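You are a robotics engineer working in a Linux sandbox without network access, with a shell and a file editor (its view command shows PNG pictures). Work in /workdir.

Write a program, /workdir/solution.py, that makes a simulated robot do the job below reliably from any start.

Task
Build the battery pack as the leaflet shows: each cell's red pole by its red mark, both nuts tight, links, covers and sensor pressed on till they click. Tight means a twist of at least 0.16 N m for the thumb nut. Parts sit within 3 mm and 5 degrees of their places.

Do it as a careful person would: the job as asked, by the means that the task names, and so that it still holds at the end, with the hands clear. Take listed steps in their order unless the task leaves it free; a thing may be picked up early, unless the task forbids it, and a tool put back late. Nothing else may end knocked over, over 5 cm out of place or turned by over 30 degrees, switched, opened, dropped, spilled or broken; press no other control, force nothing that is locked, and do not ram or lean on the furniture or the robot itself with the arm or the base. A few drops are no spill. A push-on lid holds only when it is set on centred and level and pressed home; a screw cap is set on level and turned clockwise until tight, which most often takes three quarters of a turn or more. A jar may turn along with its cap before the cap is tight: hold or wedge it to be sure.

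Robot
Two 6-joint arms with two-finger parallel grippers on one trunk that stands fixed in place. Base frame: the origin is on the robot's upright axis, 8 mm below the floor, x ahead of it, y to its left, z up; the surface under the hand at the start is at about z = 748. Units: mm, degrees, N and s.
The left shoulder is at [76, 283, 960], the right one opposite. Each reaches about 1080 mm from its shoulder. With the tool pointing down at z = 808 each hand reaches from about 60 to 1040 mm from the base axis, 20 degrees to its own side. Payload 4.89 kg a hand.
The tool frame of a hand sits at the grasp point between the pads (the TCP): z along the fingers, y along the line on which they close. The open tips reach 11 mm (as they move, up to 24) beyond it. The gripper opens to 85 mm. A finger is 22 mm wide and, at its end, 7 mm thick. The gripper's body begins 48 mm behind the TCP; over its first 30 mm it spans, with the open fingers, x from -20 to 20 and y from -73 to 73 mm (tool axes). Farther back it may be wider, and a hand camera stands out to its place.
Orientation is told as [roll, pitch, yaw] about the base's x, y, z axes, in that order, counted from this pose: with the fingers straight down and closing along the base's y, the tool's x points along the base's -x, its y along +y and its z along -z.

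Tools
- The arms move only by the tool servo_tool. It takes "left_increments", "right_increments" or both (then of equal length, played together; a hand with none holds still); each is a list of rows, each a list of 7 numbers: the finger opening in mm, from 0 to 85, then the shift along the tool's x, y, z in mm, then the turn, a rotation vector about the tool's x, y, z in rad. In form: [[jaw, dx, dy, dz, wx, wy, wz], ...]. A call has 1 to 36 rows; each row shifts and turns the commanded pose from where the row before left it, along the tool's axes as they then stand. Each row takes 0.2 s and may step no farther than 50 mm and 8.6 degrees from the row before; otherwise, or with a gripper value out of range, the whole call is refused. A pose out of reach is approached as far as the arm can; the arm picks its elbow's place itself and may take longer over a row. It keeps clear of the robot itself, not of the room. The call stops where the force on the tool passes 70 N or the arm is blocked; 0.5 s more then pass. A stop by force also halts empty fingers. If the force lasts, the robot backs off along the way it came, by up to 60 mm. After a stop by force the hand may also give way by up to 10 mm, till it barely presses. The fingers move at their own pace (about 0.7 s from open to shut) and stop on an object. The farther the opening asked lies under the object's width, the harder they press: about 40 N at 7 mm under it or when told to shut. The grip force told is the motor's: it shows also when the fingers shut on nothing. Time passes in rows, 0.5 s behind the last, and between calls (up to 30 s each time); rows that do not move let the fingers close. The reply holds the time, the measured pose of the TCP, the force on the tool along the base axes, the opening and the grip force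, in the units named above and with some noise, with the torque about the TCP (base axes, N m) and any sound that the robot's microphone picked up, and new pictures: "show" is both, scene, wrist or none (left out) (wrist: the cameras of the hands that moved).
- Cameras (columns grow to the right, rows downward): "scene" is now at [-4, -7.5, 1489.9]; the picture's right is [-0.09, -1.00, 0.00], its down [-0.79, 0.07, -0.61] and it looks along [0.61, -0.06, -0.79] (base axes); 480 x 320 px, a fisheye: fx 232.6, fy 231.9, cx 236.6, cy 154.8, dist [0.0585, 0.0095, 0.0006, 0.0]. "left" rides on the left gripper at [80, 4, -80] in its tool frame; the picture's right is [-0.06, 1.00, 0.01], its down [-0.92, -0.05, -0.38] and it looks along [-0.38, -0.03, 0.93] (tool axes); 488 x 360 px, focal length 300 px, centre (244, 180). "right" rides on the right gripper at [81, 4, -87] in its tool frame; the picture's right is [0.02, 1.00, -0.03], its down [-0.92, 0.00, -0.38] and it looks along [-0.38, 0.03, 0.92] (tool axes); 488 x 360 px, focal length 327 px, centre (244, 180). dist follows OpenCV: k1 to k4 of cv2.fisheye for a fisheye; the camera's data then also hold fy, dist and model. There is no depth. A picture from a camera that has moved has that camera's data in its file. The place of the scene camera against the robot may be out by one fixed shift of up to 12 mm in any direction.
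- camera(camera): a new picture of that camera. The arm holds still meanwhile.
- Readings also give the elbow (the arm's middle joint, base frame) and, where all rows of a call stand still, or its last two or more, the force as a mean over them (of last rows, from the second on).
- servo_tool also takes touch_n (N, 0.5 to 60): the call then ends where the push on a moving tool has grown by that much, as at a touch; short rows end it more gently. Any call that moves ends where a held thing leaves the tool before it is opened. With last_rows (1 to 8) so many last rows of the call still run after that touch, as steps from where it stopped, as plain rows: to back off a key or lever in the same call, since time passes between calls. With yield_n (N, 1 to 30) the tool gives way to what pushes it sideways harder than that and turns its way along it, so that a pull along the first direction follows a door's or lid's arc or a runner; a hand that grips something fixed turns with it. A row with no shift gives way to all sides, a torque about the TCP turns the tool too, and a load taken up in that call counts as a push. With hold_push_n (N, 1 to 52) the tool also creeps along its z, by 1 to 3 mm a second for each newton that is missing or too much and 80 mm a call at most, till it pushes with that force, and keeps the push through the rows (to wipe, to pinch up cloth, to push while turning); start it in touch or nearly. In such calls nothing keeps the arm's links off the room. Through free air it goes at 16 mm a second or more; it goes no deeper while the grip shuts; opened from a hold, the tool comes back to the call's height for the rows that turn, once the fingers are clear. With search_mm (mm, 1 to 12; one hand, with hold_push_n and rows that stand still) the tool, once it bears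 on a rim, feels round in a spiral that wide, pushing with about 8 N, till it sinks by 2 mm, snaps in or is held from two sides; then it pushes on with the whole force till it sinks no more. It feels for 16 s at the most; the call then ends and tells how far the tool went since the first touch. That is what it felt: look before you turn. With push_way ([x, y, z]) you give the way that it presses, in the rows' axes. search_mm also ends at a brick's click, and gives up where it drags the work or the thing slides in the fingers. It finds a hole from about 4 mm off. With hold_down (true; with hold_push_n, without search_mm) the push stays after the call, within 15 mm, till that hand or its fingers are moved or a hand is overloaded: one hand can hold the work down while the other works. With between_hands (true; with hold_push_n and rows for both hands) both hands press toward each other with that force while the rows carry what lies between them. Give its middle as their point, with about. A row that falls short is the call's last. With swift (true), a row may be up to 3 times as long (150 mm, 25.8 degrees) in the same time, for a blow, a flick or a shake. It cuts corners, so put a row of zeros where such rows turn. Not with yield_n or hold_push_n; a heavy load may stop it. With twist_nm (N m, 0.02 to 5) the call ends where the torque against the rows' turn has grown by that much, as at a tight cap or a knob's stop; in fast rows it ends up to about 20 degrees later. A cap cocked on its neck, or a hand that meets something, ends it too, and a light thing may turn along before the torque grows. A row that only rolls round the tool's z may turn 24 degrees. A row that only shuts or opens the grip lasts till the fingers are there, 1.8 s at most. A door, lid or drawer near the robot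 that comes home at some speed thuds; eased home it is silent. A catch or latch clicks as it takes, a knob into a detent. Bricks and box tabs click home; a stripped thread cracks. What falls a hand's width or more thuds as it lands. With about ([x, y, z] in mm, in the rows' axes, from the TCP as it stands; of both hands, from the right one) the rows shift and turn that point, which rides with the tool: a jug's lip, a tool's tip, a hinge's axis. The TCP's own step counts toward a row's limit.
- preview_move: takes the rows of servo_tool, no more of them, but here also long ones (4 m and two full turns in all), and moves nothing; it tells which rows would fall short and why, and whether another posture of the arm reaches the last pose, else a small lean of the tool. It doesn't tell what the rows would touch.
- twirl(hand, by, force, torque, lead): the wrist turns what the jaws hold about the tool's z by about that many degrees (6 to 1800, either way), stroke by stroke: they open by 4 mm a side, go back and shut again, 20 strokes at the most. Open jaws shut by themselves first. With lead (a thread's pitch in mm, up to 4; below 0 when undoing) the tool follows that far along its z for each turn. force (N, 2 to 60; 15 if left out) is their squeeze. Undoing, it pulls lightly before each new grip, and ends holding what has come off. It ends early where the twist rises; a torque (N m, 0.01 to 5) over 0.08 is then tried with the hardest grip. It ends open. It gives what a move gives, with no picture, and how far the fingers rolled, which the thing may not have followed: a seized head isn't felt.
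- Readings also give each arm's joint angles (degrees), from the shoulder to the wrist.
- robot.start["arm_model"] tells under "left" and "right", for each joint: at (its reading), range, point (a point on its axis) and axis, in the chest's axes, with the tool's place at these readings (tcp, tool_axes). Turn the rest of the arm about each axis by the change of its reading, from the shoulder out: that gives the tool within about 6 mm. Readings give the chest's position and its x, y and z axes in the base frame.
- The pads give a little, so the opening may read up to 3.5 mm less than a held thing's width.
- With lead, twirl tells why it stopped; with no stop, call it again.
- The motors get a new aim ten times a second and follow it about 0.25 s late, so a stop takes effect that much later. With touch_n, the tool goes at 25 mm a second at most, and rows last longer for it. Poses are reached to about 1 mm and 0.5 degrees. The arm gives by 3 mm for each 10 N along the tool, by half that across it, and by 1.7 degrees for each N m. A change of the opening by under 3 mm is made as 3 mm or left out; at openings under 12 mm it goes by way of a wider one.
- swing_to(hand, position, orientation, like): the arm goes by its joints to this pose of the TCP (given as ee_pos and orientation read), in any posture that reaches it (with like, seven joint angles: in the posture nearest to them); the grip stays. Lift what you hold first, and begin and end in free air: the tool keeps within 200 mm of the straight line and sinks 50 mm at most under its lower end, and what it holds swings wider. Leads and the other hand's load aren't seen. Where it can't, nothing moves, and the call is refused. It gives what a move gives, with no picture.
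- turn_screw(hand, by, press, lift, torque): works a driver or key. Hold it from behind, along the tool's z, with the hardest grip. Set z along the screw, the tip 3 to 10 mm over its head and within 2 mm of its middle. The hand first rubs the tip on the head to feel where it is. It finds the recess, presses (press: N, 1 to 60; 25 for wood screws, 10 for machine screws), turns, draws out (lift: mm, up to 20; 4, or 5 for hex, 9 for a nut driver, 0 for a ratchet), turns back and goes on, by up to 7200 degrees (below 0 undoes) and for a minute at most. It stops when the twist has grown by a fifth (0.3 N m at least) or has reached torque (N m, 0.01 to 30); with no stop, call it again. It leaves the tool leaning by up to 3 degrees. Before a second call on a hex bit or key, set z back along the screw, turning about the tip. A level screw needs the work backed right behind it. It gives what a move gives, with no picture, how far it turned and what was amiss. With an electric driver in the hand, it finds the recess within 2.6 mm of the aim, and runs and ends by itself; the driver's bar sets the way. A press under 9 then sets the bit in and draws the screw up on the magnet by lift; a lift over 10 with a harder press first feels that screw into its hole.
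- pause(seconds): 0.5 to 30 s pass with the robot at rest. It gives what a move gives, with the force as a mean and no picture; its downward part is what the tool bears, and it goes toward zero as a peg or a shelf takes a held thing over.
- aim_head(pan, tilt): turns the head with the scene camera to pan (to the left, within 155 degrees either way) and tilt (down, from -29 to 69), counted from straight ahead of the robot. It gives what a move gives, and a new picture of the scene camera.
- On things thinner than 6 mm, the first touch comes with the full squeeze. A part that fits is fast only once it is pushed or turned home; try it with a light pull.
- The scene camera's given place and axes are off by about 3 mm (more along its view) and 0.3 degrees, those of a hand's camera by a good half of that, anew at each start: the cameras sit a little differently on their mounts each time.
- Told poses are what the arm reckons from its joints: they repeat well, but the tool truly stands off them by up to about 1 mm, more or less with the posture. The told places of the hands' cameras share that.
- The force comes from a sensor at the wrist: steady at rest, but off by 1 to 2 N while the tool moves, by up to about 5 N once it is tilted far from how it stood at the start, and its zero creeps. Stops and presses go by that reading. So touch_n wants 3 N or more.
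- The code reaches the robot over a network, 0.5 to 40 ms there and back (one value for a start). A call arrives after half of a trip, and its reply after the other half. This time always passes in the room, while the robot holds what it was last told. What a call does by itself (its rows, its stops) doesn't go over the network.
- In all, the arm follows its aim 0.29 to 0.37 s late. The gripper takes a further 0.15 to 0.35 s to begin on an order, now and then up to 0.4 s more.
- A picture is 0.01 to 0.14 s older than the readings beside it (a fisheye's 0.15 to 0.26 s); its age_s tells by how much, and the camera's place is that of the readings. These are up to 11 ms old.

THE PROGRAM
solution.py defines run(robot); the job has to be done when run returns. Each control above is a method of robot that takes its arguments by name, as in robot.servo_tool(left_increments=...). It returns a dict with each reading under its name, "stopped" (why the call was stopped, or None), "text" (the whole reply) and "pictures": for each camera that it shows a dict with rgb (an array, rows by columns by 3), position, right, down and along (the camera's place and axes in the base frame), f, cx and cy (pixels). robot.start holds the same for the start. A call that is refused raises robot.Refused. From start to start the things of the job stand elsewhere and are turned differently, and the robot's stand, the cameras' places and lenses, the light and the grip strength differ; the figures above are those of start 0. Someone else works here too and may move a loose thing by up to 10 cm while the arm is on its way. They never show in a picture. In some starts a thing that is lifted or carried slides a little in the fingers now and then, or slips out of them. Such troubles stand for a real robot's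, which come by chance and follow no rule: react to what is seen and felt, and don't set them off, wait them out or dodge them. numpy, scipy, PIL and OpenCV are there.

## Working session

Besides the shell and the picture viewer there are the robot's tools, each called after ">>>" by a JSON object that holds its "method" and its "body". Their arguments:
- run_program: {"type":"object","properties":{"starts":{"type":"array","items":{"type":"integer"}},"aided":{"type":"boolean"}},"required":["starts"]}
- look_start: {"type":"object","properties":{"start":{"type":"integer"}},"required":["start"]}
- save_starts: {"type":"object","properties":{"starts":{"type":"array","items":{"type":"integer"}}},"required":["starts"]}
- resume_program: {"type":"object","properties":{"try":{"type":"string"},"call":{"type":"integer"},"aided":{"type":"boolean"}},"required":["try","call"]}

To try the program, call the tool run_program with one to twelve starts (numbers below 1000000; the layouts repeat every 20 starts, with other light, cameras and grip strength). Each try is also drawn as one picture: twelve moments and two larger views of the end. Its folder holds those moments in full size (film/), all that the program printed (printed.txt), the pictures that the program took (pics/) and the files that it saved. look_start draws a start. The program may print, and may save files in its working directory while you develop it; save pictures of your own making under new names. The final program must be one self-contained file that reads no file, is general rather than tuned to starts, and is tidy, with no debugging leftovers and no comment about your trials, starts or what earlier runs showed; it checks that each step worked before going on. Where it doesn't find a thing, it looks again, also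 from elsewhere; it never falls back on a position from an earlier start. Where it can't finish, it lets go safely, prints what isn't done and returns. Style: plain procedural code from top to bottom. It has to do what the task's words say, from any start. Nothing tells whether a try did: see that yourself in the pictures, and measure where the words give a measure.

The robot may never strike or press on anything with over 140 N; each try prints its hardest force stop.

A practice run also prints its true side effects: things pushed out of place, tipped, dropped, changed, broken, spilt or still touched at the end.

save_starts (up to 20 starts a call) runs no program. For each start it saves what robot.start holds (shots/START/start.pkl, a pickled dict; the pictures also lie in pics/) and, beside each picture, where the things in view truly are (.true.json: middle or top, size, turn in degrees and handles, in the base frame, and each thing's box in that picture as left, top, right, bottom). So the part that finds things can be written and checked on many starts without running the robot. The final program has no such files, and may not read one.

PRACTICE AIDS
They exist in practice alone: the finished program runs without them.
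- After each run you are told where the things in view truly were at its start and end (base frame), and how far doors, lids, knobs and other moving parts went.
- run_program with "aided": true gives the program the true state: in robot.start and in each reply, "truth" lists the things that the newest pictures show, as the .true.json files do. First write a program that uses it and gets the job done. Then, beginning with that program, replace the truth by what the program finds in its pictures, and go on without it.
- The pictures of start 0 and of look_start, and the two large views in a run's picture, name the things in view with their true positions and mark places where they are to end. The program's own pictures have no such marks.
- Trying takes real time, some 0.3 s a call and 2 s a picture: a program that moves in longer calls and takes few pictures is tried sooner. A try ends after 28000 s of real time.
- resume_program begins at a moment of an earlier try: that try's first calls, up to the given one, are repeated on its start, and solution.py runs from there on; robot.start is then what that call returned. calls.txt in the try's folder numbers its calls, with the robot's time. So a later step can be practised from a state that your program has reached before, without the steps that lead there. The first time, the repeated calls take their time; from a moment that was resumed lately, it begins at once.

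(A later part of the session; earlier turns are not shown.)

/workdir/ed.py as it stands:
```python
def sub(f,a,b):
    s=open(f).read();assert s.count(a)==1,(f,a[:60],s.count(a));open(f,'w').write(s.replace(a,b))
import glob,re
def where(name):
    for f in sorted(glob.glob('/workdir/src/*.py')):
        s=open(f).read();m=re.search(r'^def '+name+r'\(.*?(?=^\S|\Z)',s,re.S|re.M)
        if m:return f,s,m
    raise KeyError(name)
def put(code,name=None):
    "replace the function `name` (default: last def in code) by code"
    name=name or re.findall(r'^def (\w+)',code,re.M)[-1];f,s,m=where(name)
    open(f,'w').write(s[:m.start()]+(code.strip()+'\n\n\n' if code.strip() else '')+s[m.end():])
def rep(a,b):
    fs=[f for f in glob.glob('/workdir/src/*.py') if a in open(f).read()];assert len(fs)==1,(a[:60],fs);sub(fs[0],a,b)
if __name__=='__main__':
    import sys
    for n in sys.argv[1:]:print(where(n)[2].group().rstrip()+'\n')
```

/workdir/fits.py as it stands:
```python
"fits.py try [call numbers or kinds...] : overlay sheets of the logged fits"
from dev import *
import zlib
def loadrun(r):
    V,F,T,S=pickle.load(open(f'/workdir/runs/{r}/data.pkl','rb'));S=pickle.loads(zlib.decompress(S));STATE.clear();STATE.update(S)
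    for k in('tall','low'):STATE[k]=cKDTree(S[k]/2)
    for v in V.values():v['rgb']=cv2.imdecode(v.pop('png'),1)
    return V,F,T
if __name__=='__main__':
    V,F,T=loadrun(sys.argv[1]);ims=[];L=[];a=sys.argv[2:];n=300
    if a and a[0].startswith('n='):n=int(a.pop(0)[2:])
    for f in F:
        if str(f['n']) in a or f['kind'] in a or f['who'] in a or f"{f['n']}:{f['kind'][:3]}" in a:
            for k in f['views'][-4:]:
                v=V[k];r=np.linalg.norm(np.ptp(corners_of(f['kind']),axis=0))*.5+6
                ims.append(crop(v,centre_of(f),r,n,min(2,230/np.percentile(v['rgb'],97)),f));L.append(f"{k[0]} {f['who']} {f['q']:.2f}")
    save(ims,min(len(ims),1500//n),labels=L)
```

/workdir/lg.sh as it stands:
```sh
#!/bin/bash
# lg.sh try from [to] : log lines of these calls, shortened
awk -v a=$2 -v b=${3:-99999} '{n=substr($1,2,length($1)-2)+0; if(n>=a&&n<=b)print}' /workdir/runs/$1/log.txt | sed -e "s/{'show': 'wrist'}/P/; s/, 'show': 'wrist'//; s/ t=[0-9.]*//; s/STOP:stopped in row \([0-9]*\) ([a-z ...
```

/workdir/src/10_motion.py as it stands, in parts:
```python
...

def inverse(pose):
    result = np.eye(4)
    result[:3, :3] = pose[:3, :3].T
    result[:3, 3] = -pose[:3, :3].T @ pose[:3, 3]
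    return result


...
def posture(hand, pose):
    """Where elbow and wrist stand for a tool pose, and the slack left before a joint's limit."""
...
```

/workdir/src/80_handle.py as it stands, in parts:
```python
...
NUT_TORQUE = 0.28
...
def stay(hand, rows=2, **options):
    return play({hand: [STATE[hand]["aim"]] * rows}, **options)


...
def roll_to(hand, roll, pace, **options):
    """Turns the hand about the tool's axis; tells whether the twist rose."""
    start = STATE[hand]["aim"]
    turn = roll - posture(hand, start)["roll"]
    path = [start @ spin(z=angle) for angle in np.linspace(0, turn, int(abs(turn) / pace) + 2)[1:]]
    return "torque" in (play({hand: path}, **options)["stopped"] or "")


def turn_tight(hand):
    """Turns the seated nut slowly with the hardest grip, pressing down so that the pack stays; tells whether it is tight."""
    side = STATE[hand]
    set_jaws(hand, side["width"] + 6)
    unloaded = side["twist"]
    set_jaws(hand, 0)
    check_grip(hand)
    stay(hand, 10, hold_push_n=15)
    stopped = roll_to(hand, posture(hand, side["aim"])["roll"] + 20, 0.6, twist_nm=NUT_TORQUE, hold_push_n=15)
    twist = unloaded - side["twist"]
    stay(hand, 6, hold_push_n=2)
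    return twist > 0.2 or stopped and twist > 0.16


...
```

```bash
cd /workdir && export OMP_NUM_THREADS=1; python - <<'E'
from ed import *
put('''def inverse(pose):
    return np.linalg.inv(pose)
''')
rep('''    stopped = roll_to(hand, posture(hand, side["aim"])["roll"] + 20, 0.6, twist_nm=NUT_TORQUE, hold_push_n=15)
    twist = unloaded - side["twist"]
    stay(hand, 6, hold_push_n=2)
    return twist > 0.2 or stopped and twist > 0.16
''','''    missing = float(np.clip(NUT_TORQUE - (unloaded - side["twist"]), 0.15, 0.5))
    tight = roll_to(hand, posture(hand, side["aim"])["roll"] + 20, 0.6, twist_nm=missing, hold_push_n=15)
    tight = tight or unloaded - side["twist"] > 0.75 * NUT_TORQUE
    stay(hand, 6, hold_push_n=2)
    return tight
''')
E
W=170 ./lg.sh 028_start19 484 526 | grep "lies\|where\|new" | head -14; grep "turn_tight" runs/028_start19/log.txt | head -16 | sed "s/.*turn_tight//; s/ t=.* F / F /" | cut -c1-130;  python fits.py 028_start19 n=250 485 486 487 488
```

```text
[485] where red cover on_edge 0.00 moved [-0.05 0. 2.56] at [ 454.13 -108.27 817.53] yaw -150.9 tilt 2.0
[485] lies red cover on_edge 0.00 lead 0.18 at [ 444.46 -113.14 823.41] z axis [0.62 0.59 0.51]
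[490] new red cover [407 -97 750]0.49 [457 -69 757]0.49 [ 540 -136 761]0.44 [ 574 -115 766]0.41
[494] new red cover [ 747 -241 822]1.20 [ 761 -243 811]1.10 [ 742 -209 832]0.80 [ 744 -268 817]0.67
[497] lies red cover on_edge 0.00 lead 0.04 at [ 746.53 -241.1 735.9 ] z axis [0. 0. 1.]
[499] lies red cover on_edge 0.26 lead 0.05 at [ 753.88 -240.41 811.21] z axis [ 1. -0.09 0. ]
[502] lies red cover on_edge 0.14 lead 0.07 at [ 750.66 -240.17 814.03] z axis [ 1. -0.08 0. ]
[504] lies red cover on_edge 0.00 lead 0.02 at [ 741.98 -209.2 735.9 ] z axis [0. 0. 1.]
[525] new red cover
>set_jaws r 2  F [-0.2, 1.0, 1.2] T [-0.13, -0.06, 0.01] w 28.3 0.0  
>set_jaws r 2  F [0.1, 1.1, 1.2] T [-0.15, -0.03, 0.01] w 21.1 55.8  
 r 10 {'hold_push_n': 15} F [-3.7, -0.7, 14.5] T [-0.19, -0.01, 0.02] w 21.1 56.3  
>roll_to r 34 {'twist_nm': 0.28, 'hold_push_n': 15} F [-1.5, 0.6, 3.5] T [-0.2, -0.12, -0.02] w 21.1 55.8 STOP:stopped in row 24 (
 r 6 {'hold_push_n': 2} F [-0.8, 1.0, 1.4] T [-0.1, -0.15, -0.02] w 21.1 55.9  
>set_jaws r 2  F [0.0, 1.0, 1.5] T [-0.13, -0.02, 0.01] w 28.3 0.0  
>set_jaws r 2  F [0.2, 1.0, 1.6] T [-0.12, 0.0, 0.01] w 22.3 55.3  
 r 10 {'hold_push_n': 15} F [-3.2, -0.6, 15.3] T [-0.18, 0.08, -0.01] w 22.3 55.6  
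>roll_to r 34 {'twist_nm': 0.28, 'hold_push_n': 15} F [0.4, 1.6, 1.8] T [-0.11, -0.21, -0.12] w 22.3 55.4 STOP:stopped in row 4 (r
 r 6 {'hold_push_n': 2} F [-0.9, 0.3, 1.7] T [-0.25, 0.14, -0.08] w 22.3 55.6  
>set_jaws r 2  F [-0.4, 0.8, 1.5] T [-0.09, -0.07, 0.01] w 28.3 0.1  
>set_jaws r 2  F [0.1, 1.1, 1.6] T [-0.13, 0.0, 0.01] w 22.8 55.7  
 r 10 {'hold_push_n': 15} F [-3.3, -0.7, 15.1] T [-0.17, 0.07, -0.01] w 22.8 55.5  
>roll_to r 34 {'twist_nm': 0.28, 'hold_push_n': 15} F [-1.2, 0.5, 3.3] T [-0.12, -0.15, -0.17] w 22.8 55.8 STOP:stopped in row 3 (
 r 6 {'hold_push_n': 2} F [-1.9, 0.9, 2.8] T [-0.04, -0.09, -0.06] w 22.8 55.5  
>set_jaws r 2  F [0.3, 1.1, 1.2] T [-0.13, 0.04, 0.02] w 28.8 0.2  
```

View /workdir/v/a.jpg

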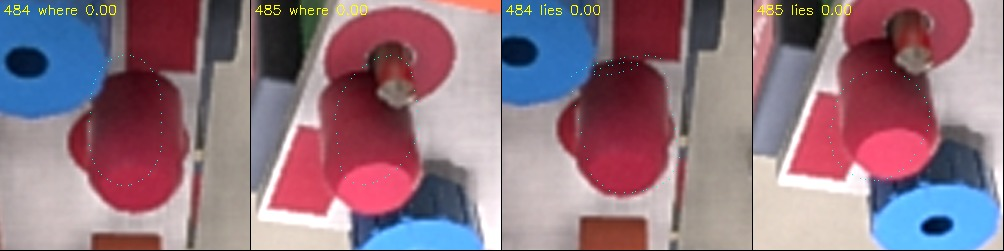

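```bash
cd /workdir && ls && wc -l src/*
```

```text
build.py
dev.py
dev_run1.py
dev_survey.py
ed.py
exp1.py
exp2.py
exp3.py
exp4.py
exp5.py
exp6.py
fake.py
fits.py
geo.py
harness.py
lg.sh
lib0.py
m1.pkl
m1.py
m2.py
meas.py
mock.py
mont.py
pics
runs
sheet.py
shots
solution.py
src
src_v1
start0
t1.py
t10.py
t11.py
t12.py
t13.py
t14.py
t15.py
t2.py
t3.py
t4.py
t5.py
t6.py
t7.py
t8.py
t9.py
tr.py
tt.py
v
vs.py
vw.py
  205 src/10_motion.py
   90 src/20_view.py
  189 src/30_shapes.py
  155 src/40_fit.py
  126 src/50_find.py
  124 src/55_room.py
  113 src/60_travel.py
   68 src/65_survey.py
  184 src/70_plan.py
  273 src/80_handle.py
   21 src/85_search.py
  129 src/90_main.py
 1677 total
```

```bash
cd /workdir && cat src/10_motion* src/20_view* && cat build.py && cat exp5.py
```

```text
"""Builds the battery pack: barriers, cells, top frame, nuts, links, sensor and covers.

Lengths are in mm and angles in degrees. A pose is a 4 x 4 matrix in the base frame.
"""
import cv2
import numpy as np
from scipy import ndimage
from scipy.spatial import cKDTree
from scipy.spatial.transform import Rotation

HANDS = ("left", "right")
UP = np.array([0.0, 0.0, 1.0])
DOWNWARD = np.diag([-1.0, 1.0, -1.0, 1.0])
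TABLE_TINT = np.array([1.04, 1.04, 0.92])
STEP_NOISE = np.array([0.4, 0.4, 0.4, 0.2, 0.2, 0.2])
STATE = {}


class Trouble(Exception):
    """A step did not work out; the text says what was seen or felt."""


# ---------------------------------------------------------------- poses

def shift(x=0.0, y=0.0, z=0.0):
    pose = np.eye(4)
    pose[:3, 3] = x, y, z
    return pose


def spin(x=0.0, y=0.0, z=0.0):
    """The turn by a rotation vector."""
    pose = np.eye(4)
    pose[:3, :3] = cv2.Rodrigues(np.radians([x, y, z]))[0]
    return pose


def inverse(pose):
    return np.linalg.inv(pose)


def apply(pose, points):
    return np.asarray(points, float) @ pose[:3, :3].T + pose[:3, 3]


def turn_of(pose):
    return Rotation.from_matrix(pose[:3, :3]).as_rotvec(degrees=True)


def unit(vectors):
    vectors = np.asarray(vectors, float)
    return vectors / np.maximum(np.linalg.norm(vectors, axis=-1, keepdims=True), 1e-9)


def heading(vector):
    return float(np.degrees(np.arctan2(vector[1], vector[0])))


def angle_between(first, second):
    return float(np.degrees(np.arccos(np.clip(unit(first) @ unit(second), -1, 1))))


def apart(first, second):
    """Distance and angle between two poses."""
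    step = inverse(first) @ second
    return float(np.linalg.norm(step[:3, 3])), float(np.linalg.norm(turn_of(step)))


def stepped(change):
    """The pose for three shifts and a rotation vector."""
    return shift(*change[:3]) @ spin(*change[3:6])


def change_of(pose):
    return np.r_[pose[:3, 3], turn_of(pose)]


def raised(pose, height):
    return shift(z=height) @ pose


def moved_to(pose, position):
    result = pose.copy()
    result[:3, 3] = position
    return result


# ---------------------------------------------------------------- the arms

def arm_dimensions(start, hand):
    model = start["arm_model"][hand]
    points, across = np.array(model["point"]), np.array(model["axis"][1])
    flat = points - np.outer(points @ across, across)
    return {"base": points[0] + start["chest position"],
            "upper": np.linalg.norm(flat[3] - flat[0]),
            "fore": np.linalg.norm(flat[4] - flat[3]),
            "side": (points[6] - points[0]) @ across,
            "wrist": abs((points[6] - points[5]) @ model["axis"][5]),
            "tool": abs((model["tcp"] - points[5]) @ model["axis"][6])}


def posture(hand, pose):
    """Where elbow and wrist stand for a tool pose, and the slack left before a joint's limit."""
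    arm = STATE[hand]["arm"]
    along = pose[:3, 2]
    head = pose[:3, 3] - arm["tool"] * along
    out = head - arm["base"]
    azimuth = np.arctan2(out[1], out[0]) - np.arcsin(np.clip(arm["side"] / np.hypot(*out[:2]), -1, 1))
    ahead = np.array([np.cos(azimuth), np.sin(azimuth), 0.0])
    across = np.array([-ahead[1], ahead[0], 0.0])
    link = unit(np.cross(along, across))
    knuckle = head - arm["wrist"] * link
    wrist = knuckle - arm["side"] * across
    far, high = (wrist - arm["base"]) @ ahead, wrist[2] - arm["base"][2]
    span = np.hypot(far, high)
    bend = (span ** 2 + arm["upper"] ** 2 - arm["fore"] ** 2) / (2 * span * arm["upper"])
    rise = np.arctan2(high, far) + np.arccos(np.clip(bend, -1, 1))
    elbow = arm["base"] + arm["upper"] * (np.cos(rise) * ahead + np.sin(rise) * UP)
    roll = float(np.degrees(np.arctan2(link @ pose[:3, 1], -link @ pose[:3, 0])))
    slack = min(arm["upper"] + arm["fore"] - 5 - span, far - 190, 4 * (164 - abs(roll)),
                4 * (62 - abs(angle_between(along, across) - 90)))
    return {"joints": np.array([elbow, wrist, knuckle, head]), "roll": roll, "slack": slack}


def with_roll(hand, pose, roll):
    return pose @ spin(z=roll - posture(hand, pose)["roll"])


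def tip_reach(opening):
    """How far the finger tips stand beyond the grasp point."""
    return float(np.interp(opening, [0, 6, 15, 25, 35, 45, 55, 70, 85],
                           [24.0, 24.0, 24.0, 23.6, 22.8, 21.5, 19.6, 16.0, 10.7]))


def note(reply):
    """Keeps the readings, sounds and pictures of a reply."""
    STATE["clicked"] |= any(sound in str(reply.get("heard")) for sound in ("snap", "click"))
    for hand in HANDS:
        side = STATE[hand]
        if hand + "_ee_pos" in reply:
            pose = shift(*reply[hand + "_ee_pos"])
            pose[:3, :3] = Rotation.from_euler("xyz", reply[hand + "_orientation"], degrees=True).as_matrix()
            side["pose"] = pose @ DOWNWARD
            side["opening"] = reply[hand + "_grip_width"]
            side["twist"] = reply[hand + "_wrist_torque"][2]
        if hand in reply.get("pictures", {}):
            side["view"] = make_view(hand, reply["pictures"][hand])
    return reply


def play(paths, **options):
    """Leads each hand through its list of poses and keeps track of the commanded pose."""
    count = max(len(path) for path in paths.values())
    show = options.pop("show", None)
    for first in range(0, count, 36):
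        rows = {}
        for hand, path in paths.items():
            side = STATE[hand]
            rows[hand + "_increments"] = []
            for index in range(first, min(first + 36, count)):
                step = inverse(side["aim"]) @ path[min(index, len(path) - 1)]
                move, turn = np.round(step[:3, 3], 1), np.round(np.radians(turn_of(step)), 3)
                rows[hand + "_increments"].append(np.r_[side["jaw"], move, turn].tolist())
                side["aim"] = side["aim"] @ shift(*move) @ spin(*np.degrees(turn))
        if show and first + 36 >= count:
            options["show"] = show
        reply = note(STATE["robot"].servo_tool(**rows, **options))
        if reply["stopped"]:
            break
    for hand in paths:
        side = STATE[hand]
        if reply["stopped"] or "hold_push_n" in options or "out of reach" in reply["text"]:
            side["aim"] = side["pose"]
    return reply


def trim_aim(hand):
    """In free air: draws the reckoned commanded pose toward the measured one, which moves in coarse steps."""
    side = STATE[hand]
    miss = change_of(inverse(side["aim"]) @ side["pose"])
    side["aim"] = side["aim"] @ stepped(miss - np.clip(0.6 * miss, -STEP_NOISE, STEP_NOISE))


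def straight(start, goal, pace=40.0):
    """Poses along a straight line, at most pace mm apart."""
    distance, angle = apart(start, goal)
    count = int(max(1, np.ceil(distance / pace), np.ceil(angle / 8)))
    turn = turn_of(inverse(start) @ goal)
    return [moved_to(start @ spin(*turn * share), start[:3, 3] + share * (goal[:3, 3] - start[:3, 3]))
            for share in np.arange(1, count + 1) / count]


def sweep(hand, start, goal, pace=40.0):
    """Like straight, but the wrist turns the way round that its last joint allows."""
    first, last = posture(hand, start)["roll"], posture(hand, goal)["roll"]
    lean = unit(np.cross(start[:3, 2], goal[:3, 2])) * angle_between(start[:3, 2], goal[:3, 2])
    distance = np.linalg.norm(goal[:3, 3] - start[:3, 3])
    count = int(max(1, np.ceil(distance / pace), np.ceil(np.hypot(last - first, np.linalg.norm(lean)) / 7)))
    path = [start]
    for share in np.arange(1, count + 1) / count:
        pose = moved_to(spin(*lean * share) @ start, start[:3, 3] + share * (goal[:3, 3] - start[:3, 3]))
        path += straight(path[-1], with_roll(hand, pose, first + share * (last - first)), pace + 1)
    return path[1:]


# ---------------------------------------------------------------- pictures

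def make_view(hand, picture):
    """A hand camera's picture with what is needed to measure in it."""
    told = shift(*picture["position"])
    told[:3, :3] = Rotation.from_matrix(np.array([picture["right"], picture["down"], picture["along"]]).T).as_matrix()
    return {"hand": hand, "rgb": np.asarray(picture["rgb"]), "told": told, "f": picture["f"],
            "centre": np.array([picture["cx"] - 0.5, picture["cy"] - 0.5]),
            "tool": STATE[hand]["pose"], "opening": STATE[hand]["opening"]}


def camera_pose(view):
    return view["told"] @ STATE[view["hand"]]["mount_error"]


def project(view, points):
    local = apply(inverse(camera_pose(view)), points)
    return local[..., :2] / np.maximum(local[..., 2:], 1.0) * view["f"] + view["centre"]


def onto_level(view, pixels, level):
    """Where the rays through these pixels meet a level plane."""
    camera = camera_pose(view)
    flat = (np.asarray(pixels, float) - view["centre"]) / view["f"]
    rays = np.concatenate([flat, np.ones_like(flat[..., :1])], -1) @ camera[:3, :3].T
    return camera[:3, 3] + rays * (level - camera[2, 3]) / np.minimum(rays[..., 2:], -0.05)


def sample(image, pixels, border=0.0):
    """The image's values at a two-dimensional array of pixel places."""
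    pixels = np.clip(pixels, -9, 9999).astype(np.float32)
    return cv2.remap(image, pixels[..., 0], pixels[..., 1], cv2.INTER_LINEAR, borderValue=(border,) * 4)


def corners(low, high):
    return np.array([[x, y, z] for x in (low[0], high[0]) for y in (low[1], high[1]) for z in (low[2], high[2])], float)


def open_sight(view):
    """One for the pixels that the hand's own fingers do not hide."""
    if "sight" not in view:
        mask = np.ones(view["rgb"].shape[:2], np.float32)
        half, tip = view["opening"] / 2, tip_reach(view["opening"])
        for side in (-1, 1):
            outline = np.vstack([corners((-13, side * (half - 0.5), tip - 45), (13, side * (half + 15), tip + 2)),
                                 corners((-18, side * (half + 5), tip - 60), (18, side * (half + 33), tip - 40))])
            pixels = project(view, apply(view["tool"], outline))
            cv2.fillConvexPoly(mask, cv2.convexHull(np.round(pixels).astype(np.int32)), 0)
        view["sight"] = mask
    return view["sight"]


def table_colour(views):
    """The commonest colour among the bright, even stretches of these pictures."""
    pixels = []
    for view in views:
        small = cv2.resize(view["rgb"], None, fx=0.25, fy=0.25, interpolation=cv2.INTER_AREA).astype(np.float32)
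        even = cv2.morphologyEx(small.mean(2), cv2.MORPH_GRADIENT, np.ones((5, 5))) < 14
        pixels.append(small[even])
    pixels = np.vstack(pixels)
    return np.median(pixels[pixels.sum(1) > 0.75 * np.percentile(pixels.sum(1), 90)], axis=0)


def balanced(view):
    """The picture with the camera's colour cast taken out, the table being about one in brightness."""
    if "balanced" not in view:
        view["balanced"] = (view["rgb"] * (TABLE_TINT / STATE[view["hand"]]["table_colour"])).astype(np.float32)
    return view["balanced"]


def level_grid(low, high, step, level):
    xs, ys = np.arange(low[0], high[0], step), np.arange(low[1], high[1], step)
    return np.stack(np.broadcast_arrays(xs[:, None], ys[None, :], level), -1).astype(float)


def level_homography(view, grid):
    """Takes a level grid's column and row to the view's pixel."""
    local = apply(inverse(camera_pose(view)), [grid[0, 1], grid[1, 0], grid[0, 0]])
    lens = np.array([[view["f"], 0, view["centre"][0]], [0, view["f"], view["centre"][1]], [0, 0, 1]])
    return lens @ np.array([local[0] - local[2], local[1] - local[2], local[2]]).T


def from_above(view, image, grid):
    """The image laid onto a level grid of points, and where the view shows the grid."""
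    mapping, size, flags = level_homography(view, grid), grid.shape[1::-1], cv2.INTER_LINEAR | cv2.WARP_INVERSE_MAP
    ahead = mapping[2, 2] + mapping[2, 0] * np.arange(size[0]) + mapping[2, 1] * np.arange(size[1])[:, None] > 20
    shown = cv2.warpPerspective(open_sight(view), mapping, size, flags=flags) > 0.99
    return cv2.warpPerspective(image, mapping, size, flags=flags), shown & ahead


import sys,glob,base64
# build.py [exp.py [try call]]
s=''.join(open(f).read() for f in sorted(glob.glob('/workdir/src/*.py')))
if len(sys.argv)>1:
    r='None' if len(sys.argv)<4 else repr((base64.b64encode(open(f'/workdir/runs/{sys.argv[2]}/state{sys.argv[3]}.bin','rb').read()).decode(),int(sys.argv[3])))
    s+=open('/workdir/harness.py').read()+f'RESUME={r}\n'+open(sys.argv[1]).read()
else: s=s.rstrip()+'\n'
compile(s,'solution.py','exec');open('/workdir/solution.py','w').write(s)
_run=run;_advance=advance
def advance(step,base):
    snapshot(step['kind']);return _advance(step,base)
_print=print
def print(*a,**k):
    if 'file' not in k:log('PRINT',*a);a=(f'[{CALLS[0]}]',*[str(x)[:150] for x in a])
    _print(*a,**k)
def run(robot):
    robot=Spy(robot)
    try:
        if RESUME:restore(robot,*RESUME);build();park(STATE['working'])
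        else:_run(robot)
    except Trouble as e: print(e)
    finally: finish()
```

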